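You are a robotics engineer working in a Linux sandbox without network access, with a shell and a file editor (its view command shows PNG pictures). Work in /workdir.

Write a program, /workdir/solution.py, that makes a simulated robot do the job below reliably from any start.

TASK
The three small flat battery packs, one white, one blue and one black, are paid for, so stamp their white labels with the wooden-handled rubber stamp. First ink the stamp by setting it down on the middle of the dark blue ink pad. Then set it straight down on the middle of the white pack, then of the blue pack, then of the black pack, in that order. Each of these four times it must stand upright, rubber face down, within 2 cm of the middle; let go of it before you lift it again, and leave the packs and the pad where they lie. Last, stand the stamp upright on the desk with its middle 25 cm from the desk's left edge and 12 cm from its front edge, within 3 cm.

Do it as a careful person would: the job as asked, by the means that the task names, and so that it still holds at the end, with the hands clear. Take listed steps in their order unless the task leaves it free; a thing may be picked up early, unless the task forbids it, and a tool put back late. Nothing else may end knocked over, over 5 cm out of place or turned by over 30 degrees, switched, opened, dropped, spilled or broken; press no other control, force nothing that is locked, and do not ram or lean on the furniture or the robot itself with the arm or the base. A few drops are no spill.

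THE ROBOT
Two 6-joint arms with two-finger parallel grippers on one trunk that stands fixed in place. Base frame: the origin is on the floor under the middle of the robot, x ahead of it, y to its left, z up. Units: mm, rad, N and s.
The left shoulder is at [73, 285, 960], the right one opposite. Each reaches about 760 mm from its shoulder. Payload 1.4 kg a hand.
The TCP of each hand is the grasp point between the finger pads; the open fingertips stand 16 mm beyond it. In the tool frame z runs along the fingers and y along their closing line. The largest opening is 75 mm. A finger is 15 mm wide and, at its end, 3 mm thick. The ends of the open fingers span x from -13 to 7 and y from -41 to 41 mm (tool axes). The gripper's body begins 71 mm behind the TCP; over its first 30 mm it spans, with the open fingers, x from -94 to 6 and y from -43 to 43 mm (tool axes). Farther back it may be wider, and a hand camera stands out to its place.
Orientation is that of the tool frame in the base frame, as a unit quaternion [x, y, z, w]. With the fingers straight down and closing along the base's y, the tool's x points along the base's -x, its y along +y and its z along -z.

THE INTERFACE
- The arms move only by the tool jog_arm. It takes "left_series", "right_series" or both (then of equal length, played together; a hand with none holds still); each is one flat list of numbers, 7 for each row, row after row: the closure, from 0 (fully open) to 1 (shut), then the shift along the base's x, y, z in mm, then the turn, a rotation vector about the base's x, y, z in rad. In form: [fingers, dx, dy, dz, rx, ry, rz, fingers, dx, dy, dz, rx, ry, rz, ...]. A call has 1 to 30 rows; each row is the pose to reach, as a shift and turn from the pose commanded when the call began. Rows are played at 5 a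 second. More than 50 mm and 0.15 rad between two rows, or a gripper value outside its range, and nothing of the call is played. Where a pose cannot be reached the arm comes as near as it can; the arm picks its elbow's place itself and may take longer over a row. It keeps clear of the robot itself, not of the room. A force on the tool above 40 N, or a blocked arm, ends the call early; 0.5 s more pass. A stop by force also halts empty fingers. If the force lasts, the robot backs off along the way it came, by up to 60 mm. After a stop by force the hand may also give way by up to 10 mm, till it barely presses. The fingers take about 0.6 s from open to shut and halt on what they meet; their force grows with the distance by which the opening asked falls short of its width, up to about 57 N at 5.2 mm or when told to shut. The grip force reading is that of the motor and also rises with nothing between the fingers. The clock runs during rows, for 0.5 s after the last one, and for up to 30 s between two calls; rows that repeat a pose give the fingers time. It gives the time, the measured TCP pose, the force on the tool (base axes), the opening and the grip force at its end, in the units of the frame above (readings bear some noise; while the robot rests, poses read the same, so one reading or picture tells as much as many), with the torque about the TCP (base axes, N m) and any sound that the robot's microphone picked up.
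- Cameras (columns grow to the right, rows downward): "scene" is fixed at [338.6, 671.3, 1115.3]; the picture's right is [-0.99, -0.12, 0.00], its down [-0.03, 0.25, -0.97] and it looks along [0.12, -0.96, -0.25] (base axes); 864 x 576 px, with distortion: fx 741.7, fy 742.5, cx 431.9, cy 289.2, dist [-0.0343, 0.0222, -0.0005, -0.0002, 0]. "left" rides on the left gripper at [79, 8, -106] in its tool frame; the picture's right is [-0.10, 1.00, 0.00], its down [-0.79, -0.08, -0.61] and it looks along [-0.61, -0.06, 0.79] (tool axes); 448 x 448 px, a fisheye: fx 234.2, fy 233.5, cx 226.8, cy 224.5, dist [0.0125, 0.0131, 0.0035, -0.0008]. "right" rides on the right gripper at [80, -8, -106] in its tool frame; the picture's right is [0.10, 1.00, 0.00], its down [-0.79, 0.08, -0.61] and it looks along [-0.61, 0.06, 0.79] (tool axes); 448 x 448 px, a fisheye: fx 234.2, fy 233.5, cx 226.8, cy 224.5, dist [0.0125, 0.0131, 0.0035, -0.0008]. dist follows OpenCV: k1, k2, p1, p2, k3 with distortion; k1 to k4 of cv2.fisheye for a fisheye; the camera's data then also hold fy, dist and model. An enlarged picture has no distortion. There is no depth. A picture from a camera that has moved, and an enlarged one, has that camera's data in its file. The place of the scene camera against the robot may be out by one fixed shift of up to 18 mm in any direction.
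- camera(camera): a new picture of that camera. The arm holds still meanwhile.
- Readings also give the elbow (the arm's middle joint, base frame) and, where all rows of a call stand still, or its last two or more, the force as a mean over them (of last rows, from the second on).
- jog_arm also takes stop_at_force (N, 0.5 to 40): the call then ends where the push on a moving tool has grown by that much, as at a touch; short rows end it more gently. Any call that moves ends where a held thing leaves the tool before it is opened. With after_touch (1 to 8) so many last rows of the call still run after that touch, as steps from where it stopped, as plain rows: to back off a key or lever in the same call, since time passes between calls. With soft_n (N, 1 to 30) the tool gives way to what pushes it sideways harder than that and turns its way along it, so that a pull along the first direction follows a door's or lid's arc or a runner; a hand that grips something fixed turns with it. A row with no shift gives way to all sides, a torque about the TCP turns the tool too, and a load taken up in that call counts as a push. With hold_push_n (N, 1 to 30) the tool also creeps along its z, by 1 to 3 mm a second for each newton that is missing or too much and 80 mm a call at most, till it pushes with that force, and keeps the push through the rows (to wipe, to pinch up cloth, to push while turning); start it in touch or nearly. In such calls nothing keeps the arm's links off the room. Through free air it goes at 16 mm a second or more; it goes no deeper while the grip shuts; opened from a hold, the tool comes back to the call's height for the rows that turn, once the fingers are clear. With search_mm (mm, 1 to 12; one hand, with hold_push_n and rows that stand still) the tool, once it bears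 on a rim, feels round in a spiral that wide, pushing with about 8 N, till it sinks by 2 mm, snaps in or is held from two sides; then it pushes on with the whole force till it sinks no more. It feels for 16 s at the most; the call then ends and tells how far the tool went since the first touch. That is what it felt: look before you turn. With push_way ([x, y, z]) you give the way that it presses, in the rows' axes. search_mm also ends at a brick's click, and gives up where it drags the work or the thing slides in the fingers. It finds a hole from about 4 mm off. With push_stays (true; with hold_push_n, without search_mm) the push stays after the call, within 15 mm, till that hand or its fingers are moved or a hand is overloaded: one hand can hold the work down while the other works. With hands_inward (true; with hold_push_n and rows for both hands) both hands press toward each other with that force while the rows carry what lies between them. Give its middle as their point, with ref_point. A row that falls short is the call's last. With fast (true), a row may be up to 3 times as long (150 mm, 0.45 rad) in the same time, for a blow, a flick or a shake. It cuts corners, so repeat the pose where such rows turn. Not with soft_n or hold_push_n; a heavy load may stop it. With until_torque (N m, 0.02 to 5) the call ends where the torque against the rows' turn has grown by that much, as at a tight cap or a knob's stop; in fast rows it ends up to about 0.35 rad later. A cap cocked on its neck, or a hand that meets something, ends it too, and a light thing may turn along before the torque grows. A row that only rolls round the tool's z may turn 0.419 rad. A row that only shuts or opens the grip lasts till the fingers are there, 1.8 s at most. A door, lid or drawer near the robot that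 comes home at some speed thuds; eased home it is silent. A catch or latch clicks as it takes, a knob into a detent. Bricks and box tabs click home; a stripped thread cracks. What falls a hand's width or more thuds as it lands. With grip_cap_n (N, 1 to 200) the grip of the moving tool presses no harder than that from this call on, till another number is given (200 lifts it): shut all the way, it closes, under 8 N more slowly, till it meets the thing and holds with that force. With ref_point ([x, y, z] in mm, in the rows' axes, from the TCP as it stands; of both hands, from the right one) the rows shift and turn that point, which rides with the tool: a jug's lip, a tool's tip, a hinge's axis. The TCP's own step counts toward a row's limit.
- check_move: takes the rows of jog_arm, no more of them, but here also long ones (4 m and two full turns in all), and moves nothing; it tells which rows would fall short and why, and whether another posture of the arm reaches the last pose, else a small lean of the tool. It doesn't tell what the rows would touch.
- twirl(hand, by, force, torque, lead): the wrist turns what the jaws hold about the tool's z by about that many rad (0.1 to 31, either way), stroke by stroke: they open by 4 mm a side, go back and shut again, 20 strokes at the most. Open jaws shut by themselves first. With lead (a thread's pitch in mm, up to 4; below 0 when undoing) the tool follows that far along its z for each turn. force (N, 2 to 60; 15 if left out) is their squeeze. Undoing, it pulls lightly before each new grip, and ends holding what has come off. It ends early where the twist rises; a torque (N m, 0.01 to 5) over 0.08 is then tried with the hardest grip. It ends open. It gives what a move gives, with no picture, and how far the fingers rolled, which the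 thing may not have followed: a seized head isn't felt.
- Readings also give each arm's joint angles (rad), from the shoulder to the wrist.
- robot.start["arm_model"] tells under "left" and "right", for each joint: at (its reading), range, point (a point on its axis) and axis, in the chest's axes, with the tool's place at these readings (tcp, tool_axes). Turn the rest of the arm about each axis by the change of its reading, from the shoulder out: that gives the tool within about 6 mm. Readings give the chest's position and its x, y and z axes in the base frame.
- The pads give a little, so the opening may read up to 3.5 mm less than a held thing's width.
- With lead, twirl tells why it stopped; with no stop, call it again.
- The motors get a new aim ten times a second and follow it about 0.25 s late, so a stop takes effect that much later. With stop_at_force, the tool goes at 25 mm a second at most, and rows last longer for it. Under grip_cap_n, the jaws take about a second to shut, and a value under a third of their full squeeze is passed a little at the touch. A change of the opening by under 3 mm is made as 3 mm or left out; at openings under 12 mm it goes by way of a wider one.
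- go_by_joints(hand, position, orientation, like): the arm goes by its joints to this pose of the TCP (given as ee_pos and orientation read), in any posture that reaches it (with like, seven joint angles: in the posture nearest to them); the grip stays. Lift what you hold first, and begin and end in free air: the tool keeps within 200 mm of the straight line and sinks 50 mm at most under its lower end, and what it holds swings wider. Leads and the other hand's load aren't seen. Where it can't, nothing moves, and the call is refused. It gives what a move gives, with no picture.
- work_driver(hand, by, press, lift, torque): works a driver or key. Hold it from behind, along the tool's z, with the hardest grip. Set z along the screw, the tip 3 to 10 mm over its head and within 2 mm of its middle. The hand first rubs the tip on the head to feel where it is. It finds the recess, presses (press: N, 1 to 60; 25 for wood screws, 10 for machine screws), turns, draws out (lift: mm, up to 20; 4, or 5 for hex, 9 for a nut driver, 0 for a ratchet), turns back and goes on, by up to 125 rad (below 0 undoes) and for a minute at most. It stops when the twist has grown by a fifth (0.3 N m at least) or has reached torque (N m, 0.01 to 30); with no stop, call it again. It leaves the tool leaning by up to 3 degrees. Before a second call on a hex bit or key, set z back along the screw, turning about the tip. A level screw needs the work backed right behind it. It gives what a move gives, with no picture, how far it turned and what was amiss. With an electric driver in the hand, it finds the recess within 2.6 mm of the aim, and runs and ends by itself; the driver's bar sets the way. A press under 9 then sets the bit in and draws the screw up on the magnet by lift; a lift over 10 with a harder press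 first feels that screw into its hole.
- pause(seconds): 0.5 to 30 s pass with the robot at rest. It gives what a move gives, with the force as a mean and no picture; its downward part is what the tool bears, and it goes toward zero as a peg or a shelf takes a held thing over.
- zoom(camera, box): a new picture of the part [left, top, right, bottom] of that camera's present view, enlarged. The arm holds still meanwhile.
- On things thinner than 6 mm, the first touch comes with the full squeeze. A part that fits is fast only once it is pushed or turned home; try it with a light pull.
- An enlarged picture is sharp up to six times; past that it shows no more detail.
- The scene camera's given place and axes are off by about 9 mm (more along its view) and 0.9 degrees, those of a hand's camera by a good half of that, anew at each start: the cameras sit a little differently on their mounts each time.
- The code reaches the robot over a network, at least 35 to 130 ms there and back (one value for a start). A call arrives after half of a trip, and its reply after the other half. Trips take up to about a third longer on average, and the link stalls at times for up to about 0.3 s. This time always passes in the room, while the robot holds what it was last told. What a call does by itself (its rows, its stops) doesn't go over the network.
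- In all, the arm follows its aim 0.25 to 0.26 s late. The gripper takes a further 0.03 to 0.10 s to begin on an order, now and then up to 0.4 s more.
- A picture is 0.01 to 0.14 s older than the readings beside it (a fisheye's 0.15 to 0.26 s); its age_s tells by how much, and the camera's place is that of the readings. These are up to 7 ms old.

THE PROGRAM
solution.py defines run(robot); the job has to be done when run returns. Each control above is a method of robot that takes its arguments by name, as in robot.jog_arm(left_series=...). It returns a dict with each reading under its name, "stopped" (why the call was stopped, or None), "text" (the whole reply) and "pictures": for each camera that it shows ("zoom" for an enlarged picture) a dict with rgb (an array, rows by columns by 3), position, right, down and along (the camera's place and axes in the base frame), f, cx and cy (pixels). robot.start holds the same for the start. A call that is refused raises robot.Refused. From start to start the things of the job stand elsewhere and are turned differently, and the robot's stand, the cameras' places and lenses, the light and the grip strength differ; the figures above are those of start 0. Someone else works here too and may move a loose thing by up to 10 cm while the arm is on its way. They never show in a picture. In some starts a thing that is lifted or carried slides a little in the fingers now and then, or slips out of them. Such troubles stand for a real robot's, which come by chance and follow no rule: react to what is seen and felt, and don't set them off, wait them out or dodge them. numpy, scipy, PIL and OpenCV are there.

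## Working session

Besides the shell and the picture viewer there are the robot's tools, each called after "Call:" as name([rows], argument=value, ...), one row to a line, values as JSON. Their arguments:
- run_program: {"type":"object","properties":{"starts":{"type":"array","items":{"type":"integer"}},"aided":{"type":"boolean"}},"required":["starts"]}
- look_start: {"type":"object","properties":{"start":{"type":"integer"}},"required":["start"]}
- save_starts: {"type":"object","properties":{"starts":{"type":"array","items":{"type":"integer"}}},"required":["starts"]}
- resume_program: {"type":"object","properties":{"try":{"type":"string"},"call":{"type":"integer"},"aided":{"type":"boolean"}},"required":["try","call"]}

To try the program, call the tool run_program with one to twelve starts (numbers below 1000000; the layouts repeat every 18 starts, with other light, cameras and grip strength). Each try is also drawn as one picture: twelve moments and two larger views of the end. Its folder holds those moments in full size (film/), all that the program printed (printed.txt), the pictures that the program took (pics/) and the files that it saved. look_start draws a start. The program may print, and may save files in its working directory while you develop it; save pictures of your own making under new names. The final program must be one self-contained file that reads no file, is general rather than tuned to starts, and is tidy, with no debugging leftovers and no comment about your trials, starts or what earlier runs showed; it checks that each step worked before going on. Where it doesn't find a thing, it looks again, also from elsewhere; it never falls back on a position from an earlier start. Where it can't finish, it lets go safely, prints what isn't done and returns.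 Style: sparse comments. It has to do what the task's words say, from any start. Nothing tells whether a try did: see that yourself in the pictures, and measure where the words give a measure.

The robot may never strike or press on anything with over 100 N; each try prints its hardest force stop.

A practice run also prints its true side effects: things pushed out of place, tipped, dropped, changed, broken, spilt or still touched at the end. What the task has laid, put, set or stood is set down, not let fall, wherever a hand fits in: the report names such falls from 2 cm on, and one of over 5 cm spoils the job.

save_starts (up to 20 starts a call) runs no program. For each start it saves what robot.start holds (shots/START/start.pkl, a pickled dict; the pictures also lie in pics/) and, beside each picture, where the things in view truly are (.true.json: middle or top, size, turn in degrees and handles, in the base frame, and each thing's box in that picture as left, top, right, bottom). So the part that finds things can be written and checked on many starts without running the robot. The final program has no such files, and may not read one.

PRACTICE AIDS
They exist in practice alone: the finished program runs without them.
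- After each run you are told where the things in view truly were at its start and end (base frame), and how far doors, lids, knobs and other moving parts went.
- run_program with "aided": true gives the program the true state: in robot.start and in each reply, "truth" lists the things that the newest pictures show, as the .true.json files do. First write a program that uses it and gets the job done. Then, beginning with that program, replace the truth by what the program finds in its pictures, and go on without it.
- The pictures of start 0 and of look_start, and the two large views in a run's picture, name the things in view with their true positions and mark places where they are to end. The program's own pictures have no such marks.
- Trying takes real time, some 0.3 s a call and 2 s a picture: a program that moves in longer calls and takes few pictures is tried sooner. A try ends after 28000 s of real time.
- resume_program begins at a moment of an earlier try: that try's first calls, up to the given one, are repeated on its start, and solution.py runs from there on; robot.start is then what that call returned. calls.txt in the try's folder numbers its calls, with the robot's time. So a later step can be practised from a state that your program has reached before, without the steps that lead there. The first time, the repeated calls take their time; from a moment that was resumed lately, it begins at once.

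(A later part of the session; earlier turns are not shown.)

```bash
cd /workdir/dev; wc -l part_*.py; cat build.sh; cat part_head.py; cat part_job.py
```

```text
  148 part_arm.py
  148 part_arm_old.py
   28 part_head.py
  332 part_job.py
  318 part_job_b.py
  324 part_job_old.py
   38 part_rec.py
  300 part_vis.py
  289 part_vis_b.py
  261 part_vis_old.py
 2186 total
#!/bin/sh
cd /workdir/dev; cat part_head.py part_vis.py part_arm.py part_job.py part_rec.py $1 > ../solution.py; python -c "import ast;ast.parse(open('../solution.py').read())"
"""Inks the rubber stamp, stamps the white, blue and black packs, and stands it at its place."""
from collections import deque

import cv2
import numpy as np
from numpy.linalg import norm
from scipy.spatial.transform import Rotation

UP = np.array([0.0, 0.0, 1.0])
DESK_Z = 760.0
TRANSIT_Z = DESK_Z + 165


class Trouble(Exception):
    pass


def unit(v):
    return v / np.maximum(norm(v, axis=-1, keepdims=True), 1e-9)


def turn(v):
    return cv2.Rodrigues(np.asarray(v, float))[0]


def turn_between(a, b):
    return Rotation.from_matrix(b @ a.T).as_rotvec()


TARGETS = ("ink pad", *PACKS)
PLACE_FROM_CORNER = np.array([120.0, -250.0, 0.0])
LOOKOUTS = (("right", (430, -165, 1000)), ("right", (410, -20, 1000)), ("right", (440, -340, 1010)),
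            ("left", (400, 130, 1000)), ("left", (400, 0, 1000)), ("right", (340, -200, 960)))
SIDEWAYS = Rotation.from_euler("ZYZ", [np.pi / 2, np.pi, 0]).as_matrix()
KNOB_IN_HAND = np.array([-4.0, 0.0, -2.0])
CARRY_HEIGHT = 36.0


def tilt_of(R):
    return np.arccos(min(R[2, 2], 1))


def reach_of(lean):
    return np.interp(np.degrees(lean), [45, 60], [655, 708])


class Job:
    def __init__(self, robot):
        self.failures = Trouble, robot.Refused
        self.arms = {side: Arm(robot, side) for side in ("left", "right")}
        self.arm, self.lean = self.arms["left"], 0.0
        self.poses, self.corner, self.lookouts = {}, None, deque(LOOKOUTS)
        self.grip = self.plumb = None  # in the tool frame: the stamp's pose, and the vertical
        self.floor = DESK_Z  # the desk's height as the holding arm reads it
        self.support = 0.0  # the height of what the stamp stands on

    def use(self, arm):
        for other in self.arms.values():
            if other is not arm:
                other.park()
        self.arm = arm

    def on_desk(self, p):
        return np.r_[p[:2], self.floor]

    def workspace(self, p):
        reach = np.min([norm(p[..., :2] - arm.base, axis=-1) for arm in self.arms.values()], 0)
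        return (p[..., 0] > self.corner[0] - 15) & (p[..., 1] < self.corner[1] + 15) & (reach < 770)

    def inspect(self, view, names, p, R, cover):
        """Zooms in on a place; if one of these things of a kind lies there, notes its pose."""
        shape = SHAPES[names[0]]
        close = self.arm.zoom(view, p + UP * shape.height / 2, shape.radius + 38)
        name, pose = recognise(close, names[0], p, R, cover)
        if name not in names:
            return {}
        self.poses[name] = upright(pose)
        return {name: pose}

    def search(self, view, names, centre, reach, cover):
        found = {}
        for cue in sorted({SHAPES[name].cue for name in names}):
            kind = [name for name in names if SHAPES[name].cue == cue]
            for p in spots(view, SHAPES[kind[0]], centre, reach, self.workspace)[:10]:
                missing = [name for name in kind if name not in found]
                if missing:
                    found.update(self.inspect(view, missing, p, None, cover))
        return found

    def find(self, view, name, cover=()):
        """Looks for a thing where it was last seen, then round that place."""
        p, R = self.poses[name]
        found = self.inspect(view, [name], p, R, cover) or self.search(view, [name], self.on_desk(p), 170, cover)
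        return found.get(name)

    def survey(self, *needed):
        for side, spot in self.lookouts:
            if all(name in self.poses for name in needed):
                break
            self.lookout(self.arms[side], spot)
            unknown = [name for name in SHAPES if name not in self.poses]
            self.search(self.arm.look(), unknown, self.corner + [170, -520, 0], 520, self.arm.cover())
        for name in needed:
            if name not in self.poses:
                raise Trouble(f"cannot find the {name}")

    def forget(self, name):
        """The thing is looked for anew, from another lookout first."""
        del self.poses[name]
        self.lookouts.rotate(-1)

    def lookout(self, arm, spot):
        self.use(arm)
        arm.rise()
        arm.go(spot, 0.35)
        if arm.mount is None:
            arm.calibrate()
            note('mount', arm.side, arm.mount)

    def find_corner(self):
        arm = self.arms["left"]
        arm.go([380, 300, 960], 0.0)
        for x, y in ((470, 330), (420, 420), (450, 220), (340, 330)):
            arm.move((np.array([x, y, 950.0]), SIDEWAYS))
            plain, self.corner, _ = desk_corner(arm.look(), np.array([x - 70, y + 70, DESK_Z]), 160, 160)
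            note('corner', plain, self.corner)
            if plain > 0.55:
                return
        raise Trouble("cannot find the desk's front left corner")

    def free_spot(self, near, margin):
        """A spot on the desk's front strip, clear of the known things, that the present arm reaches."""
        grid = level_grid(self.corner + [120, -450, 0], 400, 10.0).reshape(-1, 3)
        grid = grid[np.abs(grid[:, 0] - self.corner[0] - 120) < 65]
        cost = norm(grid - near, axis=1) + 1e4 * (norm(grid[:, :2] - self.arm.base, axis=1) > 620)
        for name, (p, _) in self.poses.items():
            cost += 20 * np.maximum(SHAPES[name].radius + margin - norm(grid - p, axis=1), 0)
        return grid[cost.argmin()]

    def choose_arm(self, goal):
        """Takes the arm that reaches both the stamp and the goal best, and says whether it does."""
        ends = np.array([self.poses["stamp"][0], goal])[:, :2]
        far = {arm: norm(ends - arm.base, axis=1).max() for arm in self.arms.values()}
        arm = self.arm if far[self.arm] < 620 else min(far, key=far.get)
        reaches = far[arm] < reach_of(np.pi / 3) - 5
        if not reaches:
            arm = min(far, key=lambda arm: norm(ends[0] - arm.base))
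        if arm.mount is None:
            self.lookout(arm, next(spot for side, spot in LOOKOUTS if side == arm.side))
        self.use(arm)
        self.lean = np.radians(np.interp(far[arm], [590, 670], [45, 60]))
        return reaches

    def see_stamp(self, view, most_tilt=0.28):
        pose = self.find(view, "stamp")
        if not pose or tilt_of(pose[1]) > most_tilt:
            self.forget("stamp")
            self.support = 0.0
            raise Trouble("the stamp does not stand where it should")
        return pose

    def take(self):
        """Closes in on the knob, looking after each step, then grips and lifts the stamp."""
        arm = self.arm
        knob = self.poses["stamp"][0] + KNOB_HEIGHT * UP
        stops = [(70, 50), (45, 10)] if norm(arm.p - knob) > 70 else []
        if stops:
            arm.rise()
        for back, up in stops + [(0, 0)] * 4:
            R = arm.facing(knob, self.lean)
            if back:
                arm.move((knob - back * R[:, 2] + up * UP, R))
            else:
                arm.settle(knob - R @ KNOB_IN_HAND, R)
            p, axes = self.see_stamp(arm.look(), most_tilt=0.5)
            before, knob = knob, p + KNOB_HEIGHT * axes[:, 2]
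            miss = (knob - arm.p) @ arm.R - KNOB_IN_HAND
            note('take', back, miss, knob - before)
            if norm(knob - before) > (25 if up < 50 else 60):
                self.support = 0.0
                raise Trouble("the stamp is not where it was")
            if norm(miss / [4, 2.5, 6]) < 1:
                break
        if norm(miss / [7, 5, 10]) > 1:
            raise Trouble("the fingers do not settle round the knob")
        arm.fingers(1.0)
        note('closed', arm.width)
        if not arm.holding():
            raise Trouble("the fingers missed the knob")
        self.grip = (p - arm.p) @ arm.R, arm.R.T @ axes
        self.plumb = (axes[:, 2] if tilt_of(axes) < 0.2 else UP) @ arm.R
        self.floor, self.support = p[2] - self.support, 0.0
        del self.poses["stamp"]
        self.hover(p, step=12)

    def held(self):
        return self.arm.p + self.arm.R @ self.grip[0], self.arm.R @ self.grip[1]

    def carrying(self, p):
        """Tool axes at p that keep the stamp upright, also if it has turned a little in the fingers."""
        slid = np.cross(self.grip[1][:, 2], self.plumb)
        return self.arm.facing(p, self.lean) @ turn(unit(slid) * np.clip(norm(slid) - 0.03, 0, 0.15))

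    def hover(self, over, step=22):
        """Brings the foot of the held stamp to carrying height over a point."""
        arm = self.arm
        foot = self.on_desk(over) + CARRY_HEIGHT * UP
        R = self.carrying(foot)
        p = foot - R @ self.grip[0]
        if norm(p[:2] - arm.base) > reach_of(self.lean):
            raise Trouble("the place is out of this arm's reach")
        arm.move((p, R), step=step)
        if not arm.holding():
            raise Trouble("the stamp slipped out")

    def see_held(self, view):
        arm = self.arm
        pose = fit(view, STAMP, self.held(), (ROUGH, *FINE))
        note('held', likeness(view, STAMP, pose), (pose[0] - arm.p) @ arm.R - self.grip[0], np.degrees(norm(pose[1][:, 2] - self.held()[1][:, 2])), arm.width)
        if likeness(view, STAMP, pose) < SURE_IF_EXPECTED:
            raise Trouble("the stamp is not in the fingers as it should be")
        self.grip = (pose[0] - arm.p) @ arm.R, arm.R.T @ pose[1]
        return pose

    def align(self, name):
        """Hovers over a target and gives the middle of its top, as seen beside the stamp's foot."""
        arm, detours = self.arm, [(-120, 0), (-60, 90), (-60, -90)]
        over = self.on_desk(self.poses[name][0])
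        self.poses[name] = over, self.poses[name][1]
        for _ in range(8):
            self.hover(over)
            view = arm.look()
            stamp = self.see_held(view)
            target = self.find(view, name, [(STAMP, stamp)] + arm.cover())
            if target:
                level = turn(np.cross(unit(stamp[1][:, 2] + target[1][:, 2]), UP))
                way = level @ (target[0] + SHAPES[name].height * target[1][:, 2] - stamp[0])
                over = stamp[0] + way
                note('way', way, target[0][2] - self.floor, norm(turn_between(arm.R, self.carrying(over))))
                if norm(way[:2]) < 14 and norm(turn_between(arm.R, self.carrying(over))) < 0.09:
                    return over
            elif detours:
                out, aside = detours.pop(0)
                ahead = unit(arm.R[:, 2] * [1, 1, 0])
                over = self.poses[name][0] + out * ahead + aside * np.cross(UP, ahead)
                over[0] = max(over[0], self.corner[0] + 50)
            else:
                break
        self.recover()
        self.forget(name)
        raise Trouble(f"lost sight of the {name}")

    def set_down(self, foot, force):
        """Brings the stamp's foot over a point and straight down on it, presses and lets go."""
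        arm = self.arm
        R = self.carrying(foot)
        aim = foot - R @ self.grip[0] - 2.5 * unit(R[:, 2] * [1, 1, 0])
        arm.settle(aim + 7 * UP, R, step=8.0)
        note('low', arm.p - aim)
        arm.move((aim, R), step=4.0)
        note('touch', arm.p - aim)
        arm.press(force)
        note('pressed', arm.p - aim)
        self.poses["stamp"] = upright(self.held())
        arm.fingers(0.0)
        arm.move((arm.p - 45 * arm.R[:, 2] + 10 * UP, arm.facing(arm.p, self.lean)), step=15)

    def stand_on_desk(self, spot):
        self.hover(spot)
        self.see_held(self.arm.look())
        self.set_down(self.on_desk(spot), 3.0)
        self.see_stamp(self.arm.look())

    def fetch(self, goal):
        """Picks the stamp up with an arm that can take it to the goal, handing it on if need be."""
        if not self.choose_arm(goal):
            self.take()
            self.stand_on_desk(self.free_spot(self.corner * [1, 0, 1], 55))
            if not self.choose_arm(goal):
                raise Trouble("neither arm reaches that far")
        self.take()

    def stamp_on(self, name):
        self.survey("stamp", name)
        self.fetch(self.poses[name][0])
        self.set_down(self.align(name), 5.0)
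        view, (p, R) = self.arm.look(), self.poses[name]
        stamp = self.see_stamp(view)
        self.inspect(view, [name], p, R, [(STAMP, stamp)] + self.arm.cover())
        offset = stamp[0] - view.at_height(self.poses[name][0], p[2])
        note('after', name, offset)
        self.support = SHAPES[name].height if offset[2] > 4 else 0.0
        if norm(offset[:2]) > 14 or not self.support:
            raise Trouble(f"the stamp does not stand on the middle of the {name}")

    def measure_place(self):
        """The stamp's offset from its place, from one picture of it and of both desk edges."""
        arm = self.arms["left"]
        self.use(arm)
        arm.rise()
        arm.move((self.corner + [45, -70, 240], turn([0, -0.2, 0]) @ turn([-0.2, 0, 0]) @ SIDEWAYS))
        view, standing = arm.look(), self.poses["stamp"]
        plain, corner, axes = desk_corner(view, self.corner, 70, 240)
        foot = view.at_height(self.see_stamp(view)[0], DESK_Z)
        self.poses["stamp"] = standing
        note('measure', plain, corner, foot, (foot - corner) @ axes)
        if plain < 0.5:
            raise Trouble("cannot see the desk's edges")
        return (foot - corner) @ axes - PLACE_FROM_CORNER

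    def put_away(self):
        self.survey("stamp")
        place, miss = self.corner + PLACE_FROM_CORNER, None
        for _ in range(4):
            self.fetch(place)
            self.stand_on_desk(place if miss is None else self.held()[0] - miss)
            miss = self.measure_place()
            if norm(miss) < 15:
                return
        raise Trouble("the stamp does not get to its place")

    def recover(self):
        """Sets a held stamp down on a free spot and draws the open hand clear."""
        if self.arm.holding():
            spot = self.free_spot(self.held()[0], 150)
            self.hover(spot)
            self.set_down(self.on_desk(spot), 3.0)
        self.arm.rise()
        if self.arm.closure:
            self.arm.fingers(0.0)

    def withdraw(self):
        self.recover()
        for arm in self.arms.values():
            arm.park()

    def insist(self, step, *args):
        for attempt in range(7):
            try:
                if attempt:
                    self.recover()
                step(*args)
                return True
            except self.failures as failure:
                print(f"Setback: {failure}")
                note('SETBACK', str(failure))
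        return False


def run(robot):
    job = Job(robot)
    steps = [("find the desk's corner", job.find_corner),
             *((f"set the stamp on the {name}", job.stamp_on, name) for name in TARGETS),
             ("stand the stamp at its place", job.put_away)]
    while steps and job.insist(*steps[0][1:]):
        print(f"Done: {steps.pop(0)[0]}")
    if not job.insist(job.withdraw):
        steps.append(("draw the hands clear",))
    if steps:
        print(f"Not done: {'; '.join(step[0] for step in steps)}")
```

```bash
cd /workdir; ls runs | tail -12; cat runs/022_start425/printed.txt | cut -c1-220 | head -150
```

```text
021_start418
021_start419
021_start420
021_start421
022_start401
022_start404
022_start415
022_start422
022_start423
022_start424
022_start425
022_start426
Done: find the desk's corner
Setback: the stamp is not where it was
Done: set the stamp on the ink pad
Done: set the stamp on the white pack
Done: set the stamp on the blue pack
Done: set the stamp on the black pack
Done: stand the stamp at its place
```

```bash
cd /workdir/dev; cat part_vis.py; cat part_arm.py; cat part_rec.py; cat tail5.py; cat t49.py; cat t46.py
```

```text
# Colours of the parts of things; each has a map of evidence in a picture.
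WOOD, WHITE, BLUE, BLACK, PALE, GREY, PAPER, RUBBER = range(1, 9)


def slab(length, width, low, high, bevel=0.0):
    corners = np.array([[1, 1, 1], [1, -1, 1], [-1, -1, 1], [-1, 1, 1]], float)
    half = np.array([length, width, high - low]) / 2
    cuts = [half - bevel * (1 - axis) for axis in np.eye(3)]
    return np.vstack([np.vstack([corners, -corners]) * cut for cut in cuts]) + UP * (low + high) / 2


def lathe(*profile):
    around = np.linspace(0, 2 * np.pi, 20, endpoint=False)
    return np.array([[r * np.cos(t), r * np.sin(t), z] for z, r in profile for t in around])


class Shape:
    """Convex parts (colour, points, and for a sticker its normal), painted in order."""

    def __init__(self, cue, *parts):
        self.cue, self.colours = cue, [part[0] for part in parts]
        self.normals = np.array([part[2] if len(part) > 2 else [0, 0, 0] for part in parts], float)
        self.points = np.vstack([part[1] for part in parts])
        self.ends = np.cumsum([0] + [len(part[1]) for part in parts])
        self.width, self.height = np.ptp(self.points[:, 1]), self.points[:, 2].max()
        self.radius = norm(self.points - UP * self.height / 2, axis=1).max()

    def middle(self, pose):
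        return pose[0] + pose[1][:, 2] * self.height / 2


def pack(colour):
    label = slab(53, 23, 9.5, 9.5) if colour == PALE else slab(40.5, 19, 10.3, 10.3)
    return Shape(WHITE, (colour, slab(54, 24, 0, 9.8, 0.5)), (WHITE, label))


def finger_pair(width):
    finger = np.array([[-12.7, 1.3, 17.5], [1.6, 1.3, 17.5], [1.6, 1, 17.5],
                       [-49, 1.3, -43.5], [19.8, 1.3, -43.5], [1.4, 26.4, -43.5]]) + [0, width / 2, 0]
    return Shape(GREY, (GREY, finger), (GREY, finger * [1, -1, 1]))


STAMP = Shape(WOOD, (RUBBER, slab(58, 26.5, 0, 4)), (WOOD, slab(62, 32, 4, 16, 1.5)),
              (PAPER, slab(50, 0, 6, 15) + [0, 16, 0], [0, 1, 0]),
              (PAPER, slab(50, 0, 6, 15) - [0, 16, 0], [0, -1, 0]),
              (WOOD, lathe((16, 9), (35.5, 7))), (WOOD, lathe((35.5, 7), (41, 9))),
              (WOOD, lathe((41, 9), (54, 14.3), (62, 16), (69, 15), (75, 8.5), (78, 1))))
KNOB_HEIGHT = 61.0
SHAPES = {"stamp": STAMP,
          "ink pad": Shape(BLUE, (BLACK, slab(85, 60, 0, 9, 1)), (BLUE, slab(76, 51, 9, 11))),
          "white pack": pack(PALE), "blue pack": pack(BLUE), "black pack": pack(GREY)}
PACKS = ("white pack", "blue pack", "black pack")
SURE, SURE_IF_EXPECTED = 0.35, 0.23


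class View:
    def __init__(self, picture, shift=0.0):
        self.at = np.array(picture["position"]) + shift
        self.axes = np.column_stack([picture[key] for key in ("right", "down", "along")])
        self.focal = np.array([picture["f"], picture.get("fy", picture["f"])])
        self.centre = np.array([picture["cx"], picture["cy"]]) - 0.5
        self.fisheye = picture.get("dist")
        self.rgb = cv2.GaussianBlur(np.float32(picture["rgb"]), (0, 0), 0.6)
        if self.fisheye is not None:
            v, u = np.indices(self.rgb.shape[:2])
            self.rgb[np.hypot(u - self.centre[0], v - self.centre[1]) > 240] = np.nan

    def project(self, points):
        x = (points - self.at) @ self.axes
        r = np.maximum(norm(x[..., :2], axis=-1, keepdims=True), 1e-9)
        angle = np.minimum(np.arctan2(r, x[..., 2:]), 1.5)
        if self.fisheye is None:
            spread = np.tan(angle)
        else:
            spread = angle * np.polyval([*self.fisheye[::-1], 1], angle ** 2)
        return self.centre + self.focal * x[..., :2] * spread / r

    def at_height(self, p, z):
        """The point at height z on the line of sight through p."""
        return self.at + (p - self.at) * (z - self.at[2]) / (p[2] - self.at[2])

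    def sample(self, points):
        rgb = cv2.remap(self.rgb, np.float32(self.project(points)), None, cv2.INTER_CUBIC,
                        borderValue=(np.nan,) * 3)
        return np.maximum(rgb, 0)


def level_grid(centre, reach, pitch, yaw=0.0):
    span = np.arange(-reach, reach + 1, pitch)
    x, y = np.meshgrid(span, span, indexing="ij")
    return centre + np.dstack([x, y, 0 * x]) @ turn(UP * yaw).T


def tones_of(rgb):
    r, g, b = np.moveaxis(np.log(rgb + 6), -1, 0)
    return np.stack([r - g, g - b, np.log(rgb.mean(-1) + 6)], -1)


def desk_tone(tones):
    red, yellow, light = known = tones[np.isfinite(tones[..., 0])].T
    likely = (red > 0.04) & (yellow > 0.04) & (yellow < 0.36) & (light > 3.8)
    return np.median(known[:, likely], axis=1) if likely.sum() > 20 else np.array([0.15, 0.17, 4.9])


def evidence(rgb):
    """For each colour a map from -1 (surely not) to 1, judged against the desk's own tone."""
    tones = tones_of(rgb)
    desk = desk_tone(tones)
    red, yellow, light = np.moveaxis(tones - desk, -1, 0)
    washed_out = np.interp(desk[2], [4.85, 5.2], [1, 1.4])
    paleness = -washed_out * (red + yellow) - 0.25 * np.clip(light, -0.3, 0.3)
    shadow_hue = np.interp(light, [-2.2, -1.2, -0.8, 0], [0.08, 0.39, 0.41, 0.18])
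    wood = np.minimum((yellow + red / 2 - shadow_hue) / 0.12, (red + 0.03) / 0.05)
    blue = (-0.25 - tones[..., 1]) / 0.15
    white = np.minimum((paleness - 0.14) / 0.06, -blue)
    pale = np.clip((paleness - 0.07) / 0.08, np.interp(light, [-0.6, -0.3], [-0.1, -1]), 0.5)
    pale = np.minimum(np.minimum(pale, -blue), np.interp(light, [-2.1, -1.7, -1, -0.6], [-1, -0.1, -0.1, 1]))
    black = np.minimum((-light - 1.3) / 0.3, -np.maximum(blue, wood))
    grey = np.maximum(black, np.minimum((-light - 0.4) / 0.3, white))
    paper, blank = np.minimum(-wood, 0.3), 0 * red
    maps = np.clip([blank, wood, white, blue, black, pale, grey, paper, blank], -1, 1)
    hued = [WOOD, BLUE, WHITE]
    maps[hued] = np.maximum(maps[hued], -np.clip((light + 2) / 0.7, 0, 1))
    maps[WHITE] = np.minimum(maps[WHITE], np.clip((light + 1) / 0.4, -0.2, 1))
    return np.float32(np.nan_to_num(maps))


def disk(radius):
    return cv2.getStructuringElement(cv2.MORPH_ELLIPSE, (2 * round(radius) + 1,) * 2)


class Patch:
    """A part of a view as a camera aimed right at it would show it, at `scale` pixels a mm."""

    def __init__(self, view, centre, half, scale, cover=()):
        self.at, self.scale, self.size = view.at, scale, int(2 * half * scale)
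        along = unit(centre - view.at)
        right = unit(np.cross(view.axes[:, 1], along))
        self.axes = np.column_stack([right, np.cross(along, right), along])
        self.focal = scale * norm(centre - view.at)
        v, u = (np.indices((self.size,) * 2) - self.size / 2) / self.focal
        self.rgb = rgb = view.sample(self.at + np.dstack([u, v, np.ones_like(u)]) @ self.axes.T)
        self.seen = np.isfinite(rgb[..., 0])
        for shape, pose in cover:
            self.seen &= cv2.dilate(self.draw(shape, pose), disk(1.3 * scale)) == 0
        self.maps = evidence(rgb) * self.seen
        lettered = cv2.erode(cv2.morphologyEx(self.maps[PALE], cv2.MORPH_CLOSE, disk(scale)), disk(scale)) > 0.2
        level = cv2.GaussianBlur(np.nan_to_num(rgb.mean(2), nan=100), (0, 0), 4 * scale) + 20
        self.edges = []
        for axis in (0, 1):
            step = np.diff(rgb, axis=axis, append=np.nan)
            grey = step.mean(2, keepdims=True)
            edge = np.sqrt(norm(grey + 3 * (step - grey), axis=2) * scale / level)
            edge = np.where(lettered, np.minimum(edge, 0.25), edge)
            self.edges.append(np.float32(np.nan_to_num(edge - 0.2) * self.seen))

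    def draw(self, shape, pose):
        p, R = pose
        x = (shape.points @ R.T + (p - self.at)) @ self.axes
        uv = np.int32(16 * (self.size / 2 + self.focal * x[:, :2] / np.maximum(x[:, 2:], 10)))
        shown = shape.normals @ R.T @ (self.at - p) >= 16 * shape.normals.any(1)
        image = np.zeros((self.size,) * 2, np.uint8)
        for k in np.flatnonzero(shown):
            outline = cv2.convexHull(uv[shape.ends[k]:shape.ends[k + 1]])
            cv2.fillConvexPoly(image, outline, shape.colours[k], shift=4)
        return image

    def score(self, shape, pose, sharp=0.0):
        image = self.draw(shape, pose).ravel()
        inside = np.flatnonzero(image)
        total = self.maps.reshape(len(self.maps), -1)[image[inside], inside].sum() / self.scale ** 2
        for edge, step in zip(self.edges, (self.size, 1)) if sharp else ():
            total += sharp * edge.ravel()[:-step][image[step:] != image[:-step]].sum() / self.scale
        return total


def climb(score, spread, rounds, count=36):
    """Maximises a score near zero by the cross-entropy method."""
    random = np.random.default_rng(0)
    mean, cov = np.zeros(len(spread)), np.diag(np.square(spread, dtype=float))
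    for _ in range(rounds):
        steps = random.multivariate_normal(0 * mean, cov, count // 2)
        steps = np.vstack([steps, -steps])
        best = steps[np.argsort([-score(mean + step) for step in steps])[:count // 4]]
        mean, cov = mean + best.mean(0), 0.4 * cov + 0.6 * best.T @ best / len(best)
    return mean


# Stages of a fit: margin, scale, weight of edges, spread of the search, rounds.
ROUGH = (22, 1.0, 0, (6, 6, 6, 0.03, 0.03, 0.15), 8)
FINE = ((10, 1.5, 4, (2, 2, 5, 0.04, 0.04, 0.05), 12), (8, 2.5, 8, (0.7, 0.7, 3, 0.03, 0.03, 0.02), 14))


def fit(view, shape, guess, stages, cover=()):
    """The pose near the guess that explains the view best."""
    pose = guess
    for margin, scale, sharp, spread, rounds in stages:
        middle, axes = shape.middle(pose), pose[1]
        patch = Patch(view, middle, shape.radius + margin, scale, cover)

        def moved(x):
            R = turn(x[3:]) @ axes
            return middle + patch.axes @ x[:3] - R[:, 2] * shape.height / 2, R

        def score(x):
            p, R = moved(x)
            rise, tilt = p[2] - guess[0][2], norm(R[:, 2] - guess[1][:, 2])
            return patch.score(shape, (p, R), sharp) - 6 * ((rise / 30) ** 2 + (rise / 15) ** 4 + (tilt / 0.08) ** 2)

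        pose = moved(climb(score, spread, rounds))
    return pose


def likeness(view, shape, pose, cover=(), strict=False):
    """Near 1 where the shape's colours show inside its outline and end there.

    A pack must bear lettering. Strictly judged, it must show its red signs too, and clutter counts against it.
    """
    patch = Patch(view, shape.middle(pose), shape.radius + 8, 2.5, cover)
    image, seen, rgb = patch.draw(shape, pose), patch.seen, np.nan_to_num(patch.rgb)

    def mean(values, part):
        return values[part & seen].sum() / max((part & seen).sum(), part.sum() / 2, 1)

    agreed = np.take_along_axis(patch.maps, image[None], 0)[0]
    signs = [mean(agreed, (image > 0) & (image < PAPER)), mean(agreed, image == shape.cue)]
    if shape is STAMP:
        outline = (image > 0) & (cv2.erode(image, disk(1)) == 0)
        signs.append(2 * mean(cv2.dilate(np.maximum(*patch.edges), disk(1)) > 0.35, outline) - 0.85)
    elif shape.cue == WHITE:
        paper = cv2.morphologyEx(rgb.mean(2), cv2.MORPH_CLOSE, disk(4))
        label = cv2.erode(np.uint8(image == WHITE), disk(4)) > 0
        signs.append(10 * mean(1 - rgb.mean(2) / np.maximum(paper, 1), label) - 0.1)
        if strict:
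            r, g, b = cv2.GaussianBlur(rgb, (0, 0), 1)[(image > 0) & seen].T
            signs.append(np.sum(r - g - np.maximum(g - b, 0) > 5 + 0.07 * g) / 40)
    halo = (cv2.dilate(image, disk(17)) > 0) & (cv2.dilate(image, disk(5)) == 0)
    shown = np.maximum(patch.maps, 0)
    likeness.signs = signs
    return min(signs) - mean(shown[shape.cue] + 0.25 * strict * shown[[WOOD, BLUE, GREY]].max(0), halo)


def spots(view, shape, centre, reach, allowed):
    """Places on the desk where a blob of the shape's colour and size shows, the likeliest first."""
    grid, blur = level_grid(centre, reach, 2.0), shape.width / 8
    layers = [np.maximum(evidence(view.sample(grid + UP * z))[shape.cue], 0) for z in np.arange(8, shape.height, 28)]
    blob = np.min([cv2.GaussianBlur(layer, (0, 0), blur) for layer in layers], 0)
    blob -= cv2.GaussianBlur(layers[0], (0, 0), 4 * blur)
    peaks = (blob == cv2.dilate(blob, disk(17))) & (blob > 0.1) & allowed(grid)
    return grid[peaks][np.argsort(-blob[peaks])]


def upright(pose):
    return pose[0], turn(UP * np.arctan2(pose[1][1, 0], pose[1][0, 0]))


def orient(view, shape, p, cover):
    """A rough pose for a thing that stands near p with any heading."""
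    for _ in range(2):
        patch = Patch(view, p + UP * shape.height / 2, shape.radius + 5, 1.0, cover)
        poses = [(p, turn(UP * yaw)) for yaw in np.arange(0, np.pi, 0.2)]
        pose = fit(view, shape, max(poses, key=lambda pose: patch.score(shape, pose)), [ROUGH], cover)
        p = pose[0]
    return upright(pose)


def recognise(view, name, p, R, cover):
    """The name and pose of what lies near p, if it is that thing or one of its kin. R may be unknown."""
    best = 0.0, None, None
    for kin in PACKS if name in PACKS else [name]:
        shape = SHAPES[kin]
        pose = fit(view, shape, orient(view, shape, p, cover) if R is None else (p, R), (ROUGH, *FINE), cover)
        expected = kin == name and R is not None and norm(pose[0] - p) < 45
        afloat = max(abs(pose[0][2] - DESK_Z + 5) - 22, 0) / 30
        grade = likeness(view, shape, pose, cover, not expected) - afloat - (SURE_IF_EXPECTED if expected else SURE)
        note('recognise', kin, p, pose, grade + SURE, afloat, *likeness.signs)
        if grade > best[0]:
            best = grade, kin, pose
    return best[1:]


def desk_corner(view, guess, reach, length):
    """The desk's front left corner within reach of the guess, its axes, and how plain both edges are."""
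    pitch, best = 2.0, (0.0, guess, np.eye(3))
    count = int(length / pitch)
    for yaw in np.arange(-0.16, 0.161, 0.01):
        grid = level_grid(guess, reach + length, pitch, yaw)
        tones = tones_of(cv2.GaussianBlur(view.sample(grid), (3, 3), 0)) * [4, 4, 1]
        edges = []
        for axis, inward, size, anchor in ((0, 1, (count, 1), (count - 1, 0)), (1, -1, (1, count), (0, 0))):
            step = np.roll(tones, -inward, axis) - np.roll(tones, inward, axis)
            edge = np.tanh(norm(step, axis=2) / 0.6) * (step[..., 2] > -0.05)
            total, seen = (cv2.blur(x, size, anchor=anchor) for x in (np.nan_to_num(edge), 1.0 * np.isfinite(edge)))
            edges.append(total / np.maximum(seen, 0.5))
        plain = np.sqrt(np.abs(edges[0] * edges[1])) * (np.abs(grid - guess).max(2) < reach)
        if plain.max() > best[0]:
            best = plain.max(), grid.reshape(-1, 3)[plain.argmax()], turn(UP * yaw)
    return best

class Arm:
    """One arm with its camera. Its straight moves allow for the friction in its joints."""

    STIFFNESS = np.array([80, 80, 80, 80, 10, 10]) * 1e3

    def __init__(self, robot, side):
        self.robot, self.side, self.closure = robot, side, 0.0
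        model = robot.start["arm_model"][side]
        self.live = [i for i, axis in enumerate(model["axis"]) if any(axis)]
        self.zero, self.limits, points, axes = (
            np.array(model[key])[self.live] for key in ("at", "range", "point", "axis"))
        chest = np.array(robot.start["chest position"])
        self.points, self.axes = points + chest, unit(axes)
        self.tcp = np.array(model["tcp"]) + chest
        self.tool = Rotation.from_matrix(np.array(model["tool_axes"]).T).as_matrix()
        self.base = self.points[0, :2]
        # How far the command leads each joint that turns forward or backward.
        self.lead = np.array([[3, 11, 7, 7, 2, 2], [-3, -16, -10, -12, -2, -2]]) * 1e-3
        self.mount = None
        self.read(robot.start)
        self.command = self.p, self.R

    def read(self, reply):
        self.q = np.array(reply[self.side + "_joint angles"])[self.live]
        self.p = np.array(reply[self.side + "_ee_pos"], float)
        self.R = Rotation.from_quat(reply[self.side + "_orientation"]).as_matrix()
        self.width = reply[self.side + "_width"]

    def forward(self, q):
        R, shift, points, axes = np.eye(3), np.zeros(3), [], []
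        for point, axis, angle in zip(self.points, self.axes, q - self.zero):
            points.append(R @ point + shift)
            axes.append(R @ axis)
            step = turn(axis * angle)
            shift, R = shift + R @ (point - step @ point), R @ step
        p = R @ self.tcp + shift
        return p, R @ self.tool, np.hstack([np.cross(axes, p - points), 200 * np.array(axes)]).T

    def solve(self, p, R, q):
        for _ in range(40):
            at, axes, J = self.forward(q)
            miss = np.r_[p - at, 200 * turn_between(axes, R)]
            if norm(miss) < 0.02:
                break
            step = np.linalg.solve(J.T @ J + 25 * np.eye(6), J.T @ miss)
            q = np.clip(q + step / max(1, 3 * np.abs(step).max()), *self.limits.T)
        return q, norm(miss)

    def facing(self, p, lean, roll=0.0):
        """Tool axes at p, with the fingers leaning away from the arm's foot."""
        dx, dy = p[:2] - self.base
        return Rotation.from_euler("ZYZ", [np.arctan2(dy, dx), np.pi - lean, roll]).as_matrix()

    def play(self, poses, **options):
        for first in range(0, len(poses), 30):
            p0, R0 = self.command
            part = poses[first:first + 30]
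            rows = np.array([[self.closure, *(p - p0), *turn_between(R0, R)] for p, R in part])
            reply = self.robot.jog_arm(**{self.side + "_series": rows.ravel().tolist()}, **options)
            self.read(reply)
            self.command = part[-1]
            if reply["stopped"]:
                self.command = self.p, self.R
                return False
        return True

    def move(self, *legs, step=35.0):
        """Straight legs through the given (position, axes) pairs."""
        q, (p0, R0, _) = self.q, self.forward(self.q)
        lead = self.solve(*self.command, q)[0] - q
        lead = np.clip(lead, *self.lead[::-1])
        poses, anchor, run = [], q, np.zeros(6)
        for p1, R1 in legs:
            spin = turn_between(R0, R1)
            count = int(1.3 * max(norm(p1 - p0) / step, norm(spin) / 0.09)) + 1
            for u in np.arange(1, count + 1) / count:
                u = u - 0.3 * np.sin(2 * np.pi * u) / (2 * np.pi)
                q, miss = self.solve(p0 + u * (p1 - p0), turn(u * spin) @ R0, q)
                if miss > 2:
                    raise Trouble(f"the {self.side} hand cannot reach {np.round(p1)}")
                moved = np.where(np.abs(q - anchor) > 0.002, q - anchor, 0)
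                run = np.where(moved * run < 0, 0, run) + moved
                anchor = np.where(moved != 0, q, anchor)
                lead = np.select([moved > 0, moved < 0], self.lead, lead)
                poses.append(self.forward(q + lead)[:2])
            p0, R0 = p1, R1
        if not self.play(poses + poses[-1:]):
            raise Trouble(f"the {self.side} hand was stopped on its way")
        seen = np.clip(q + lead - self.q, -0.035, 0.035)
        for row, sliding in enumerate((run > 0.015, run < -0.015)):
            self.lead[row] += 0.4 * sliding * (seen - self.lead[row])
        self.lead[0] = np.maximum(self.lead[0], self.lead[1])

    def settle(self, p, R, step=15.0):
        for _ in range(4):
            self.move((p, R), step=step)
            if norm(self.p - p) < 2:
                break

    def go(self, p, lean):
        p = np.array(p, float)
        self.move((p, self.facing(p, lean)))

    def press(self, force):
        """Pushes straight down by winding up the soft joints, then unwinds them."""
        q = self.solve(*self.command, self.q)[0]
        wind = -force * self.forward(self.q)[2][2] / self.STIFFNESS
        self.play([self.forward(q + u * wind)[:2] for u in (0.2, 0.4, 0.6, 0.8, 1, 1)])
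        q, rest = self.solve(*self.command, self.q)[0], self.q + self.lead.mean(0)
        self.play([self.forward(q + u * (rest - q))[:2] for u in (0.2, 0.4, 0.6, 0.8, 1)])

    def fingers(self, closure):
        self.closure = closure
        self.play([self.command])

    def holding(self):
        return self.closure > 0 and 12 < self.width < 45

    def cover(self):
        return [(finger_pair(self.width), (self.p, self.R))]

    def rise(self):
        if self.p[2] < TRANSIT_Z - 20:
            self.move((self.p + (TRANSIT_Z - self.p[2]) * UP - 30 * unit(self.R[:, 2] * [1, 1, 0]), self.R))

    def park(self):
        spot = np.array([300, 1.1 * self.base[1], 990])
        if norm(self.p - spot) > 25:
            self.rise()
            self.go(spot, 0.2)

    def shift(self):
        return 0.0 if self.mount is None else -self.R @ self.mount

    def look(self):
        return View(self.robot.camera(camera=self.side)["pictures"][self.side], self.shift())

    def zoom(self, view, centre, radius):
        half = np.clip(view.focal[0] * radius / norm(centre - view.at), 38, 200)
        u, v = np.clip(view.project(centre), half, np.array(view.rgb.shape[1::-1]) - half)
        box = [int(u - half), int(v - half), int(u + half), int(v + half)]
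        return View(self.robot.zoom(camera=self.side, box=box)["pictures"]["zoom"], self.shift())

    def calibrate(self):
        """Finds how the camera sits on its mount, from the open fingers seen against the desk."""
        patch, fingers = Patch(self.look(), self.p + self.R @ [10, 0, 10], 62, 2.0), finger_pair(self.width)
        self.mount = climb(lambda x: patch.score(fingers, (self.p + self.R @ x, self.R), 8) - x @ x, [4] * 3, 16)


import pickle, sys, traceback
REC = None
def brief(x):
    if isinstance(x, np.ndarray): return str(np.round(x, 1)) if x.ndim == 1 else ''
    if isinstance(x, (float, np.floating)): return f'{x:.2f}'
    if isinstance(x, tuple): return brief(x[0]) if x else ''
    if isinstance(x, list): return ''
    if isinstance(x, dict): return ' '.join(f'{k}:{v:.2f}' for k, v in x.items())
    return str(x)
def note(*a):
    REC.log.append(dict(tag='note', note=[x for x in a if not isinstance(x, list)], reply={}, T=dict(REC.T), state=REC.state))
    s = REC.T.get('rubber stamp'); t = f"  || {np.round(s['centre'], 1)} z{s['foot_top_z'][0]:.1f} t{s['tilt']}" if s else ''
    print(f"[{REC.n} {REC.state.get('clock')}]", *map(brief, a), t, file=open('trace.txt', 'a'))
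class Rec:
    def __init__(s, robot):
        s.robot = robot; s.start = robot.start; s.Refused = robot.Refused; s.log = []; s.T = {}; s.state = {}; s.n = 0
        s.note('start', {}, robot.start, 'start')
    def note(s, name, kw, r, tag):
        for t in r.get('truth', []): s.T[t['name']] = t
        if 'left_ee_pos' in r: s.state = {k: v for k, v in r.items() if k not in ('pictures', 'truth', 'text', 'arm_model')}
        s.log.append(dict(tag=tag+('_zoom' if name == 'zoom' else '') if r.get('pictures') else name, kw=kw, reply=r, state=s.state, T=dict(s.T), hand=kw.get('camera')))
        if r.get('stopped'): note('STOPPED', r['stopped'])
        return r
    def __getattr__(s, name):
        def call(**kw):
            s.n += 1
            if s.n > 700: raise SystemError('watchdog')
            names = [f.name for f in traceback.extract_stack() if f.name not in ('call', 'look', 'zoom', 'inspect', 'search', 'find', 'see_stamp')]
            return s.note(name, kw, getattr(s.robot, name)(**kw), names[-1])
        return call
plain_run = run
def run(robot):
    global REC
    REC = Rec(robot)
    try: plain_run(REC)
    finally: pickle.dump(REC.log, open('log.pkl', 'wb'))

RNG = np.random.default_rng()
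def jolt(job, name):
    p, R = job.poses[name]; a = RNG.uniform(0, 6.28); d = RNG.uniform(60, 100) * np.array([np.cos(a), np.sin(a), 0])
    if min(norm((p + d)[:2] - arm.base) for arm in job.arms.values()) > 690 or (p + d)[0] < job.corner[0] + 20: d = -d
    job.poses[name] = p + d, turn(UP * RNG.uniform(-0.6, 0.6)) @ R; note('JOLT', name, d)
DONE = set(); DROP = None; CUR = [None]
_on, _align, _play = Job.stamp_on, Job.align, Arm.play
def stamp_on(self, name):
    self.survey('stamp', name)
    if name not in DONE:
        if not DONE: jolt(self, 'stamp')
        DONE.add(name); jolt(self, name)
    _on(self, name)
def align(self, name):
    if name == DROP and 'drop' not in DONE: CUR[0] = True; DONE.add('drop')
    return _align(self, name)
def play(self, poses, **o):
    if CUR[0]:
        CUR[0] = None; k = int(len(poses) * RNG.uniform(0.2, 0.8)); p0, R0 = self.command; part = poses[:min(k + 3, 30)]
        rows = np.array([[1.0 if i < k else 0.45, *(p - p0), *turn_between(R0, R)] for i, (p, R) in enumerate(part)])
        self.read(self.robot.jog_arm(**{self.side + "_series": rows.ravel().tolist()})); self.command = part[-1]
        _play(self, [self.command]); note('DROPPED', self.width); return False
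    return _play(self, poses, **o)
Job.stamp_on, Job.align, Arm.play = stamp_on, align, play
from v2 import *
import sys
for d in sorted(glob.glob('/workdir/runs/'+sys.argv[1])):
    log=pickle.load(open(d+'/log.pkl','rb')); out=[]
    for e in log:
        if e['tag']=='note' and e['note'][0]=='after':
            n=e['note'][1]; s=e['T'].get('rubber stamp')
            if s: out.append(f"{n[:5]} true {norm((truth(e,'stamp')[0]-truth(e,n)[0])[:2]):.0f} seen {norm(e['note'][2][:2]):.0f} z{s['foot_top_z'][0]:.0f}/{e['note'][2][2]:.0f} t{s['tilt']}")
            else: out.append(f"{n[:5]} seen {norm(e['note'][2][:2]):.0f} z{e['note'][2][2]:.0f}")
    print(d[-8:],' | '.join(out))
from v2 import *
from t30 import tl
import sys
def recs(run):
    log=pickle.load(open(glob.glob(f'/workdir/runs/{run}')[0]+'/log.pkl','rb')); mounts={}; out=[]; n=0; z=None
    for i,e in enumerate(log):
        if e['tag']!='note' and i: n+=1
        if 'zoom' in e['reply'].get('pictures',{}): z=e
        elif e['reply'].get('pictures') and i: full=e
        if e['tag']=='note':
            x=e['note']
            if x[0]=='mount': mounts[x[1]]=x[2]
            if x[0]=='recognise':
                tp=tl(z['state'],z['hand']); sh=-tp[1]@mounts.get(z['hand'],np.zeros(3))
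                out.append(dict(n=n,name=x[1],p=x[2],pose=x[3],grade=x[4],signs=x[5:],pic=z['reply']['pictures']['zoom'],full=full['reply']['pictures'][full['hand']],shift=sh,tp=tp,T=e['T'],hand=z['hand'],tag=z['tag'],state=z['state']))
    return out
def sheet_of(cs,size=260,out='/tmp/s.png'):
    ims=[]
    for c in cs:
        sh=SHAPES[c['name']]; v=View(c['pic'],c['shift']); P=Patch(v,sh.middle(c['pose']),sh.radius+8,2.5); a,b=overlay(P,[(sh,c['pose'])],size)
        cv2.putText(a,f"{c['n']} {c['name'][:5]} {c['grade']:.2f}",(5,20),0,0.6,(255,255,0),2); ims.append(np.vstack([cv2.resize(c['full']['rgb'],(size,size)),cv2.resize(c['pic']['rgb'],(size,size)),a,b]))
        print(c['n'],c['name'],np.round(c['signs'],2),'desk',np.round(desk_tone(tones_of(P.rgb)),2),np.round(desk_tone(tones_of(View(c['full']).rgb)),2))
    cv2.imwrite(out,np.hstack(ims)[...,::-1])
if __name__=='__main__':
    a=recs('017_start401'); b=recs('017_start404')
    for c in b:
        if 55<c['n']<106 and c['name']=='white pack': print(c['n'],np.round(c['p']),np.round(c['pose'][0]),round(c['grade'],2),np.round(c['signs'],2).tolist())
    sheet_of([c for c in a if c['n'] in(197,203)]+[c for c in b if c['n']==54]+[c for c in b if c['n'] in (95,98) and c['name']=='white pack'])
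```

```bash
cd /workdir; ls runs/022_start425 runs/022_start425/* | head -60
```

```text
runs/022_start425/calls.txt
runs/022_start425/film.png
runs/022_start425/log.pkl
runs/022_start425/printed.txt
runs/022_start425/solution.py
runs/022_start425/trace.txt

runs/022_start425:
calls.txt
film
film.png
log.pkl
pics
printed.txt
solution.py
trace.txt

runs/022_start425/film:
00_0s.png
01_20s.png
02_33s.png
03_50s.png
04_62s.png
05_78s.png
06_89s.png
07_105s.png
08_118s.png
09_140s.png
10_160s.png
11_189s.png

runs/022_start425/pics:
000_left.json
000_left.png
000_right.json
000_right.png
000_scene.json
000_scene.png
004_left.json
004_left.png
008_right.json
008_right.png
009_right.json
009_right.png
010_zoom.json
010_zoom.png
011_zoom.json
011_zoom.png
012_zoom.json
012_zoom.png
013_zoom.json
013_zoom.png
015_zoom.json
015_zoom.png
016_zoom.json
016_zoom.png
018_right.json
018_right.png
019_zoom.json
019_zoom.png
```

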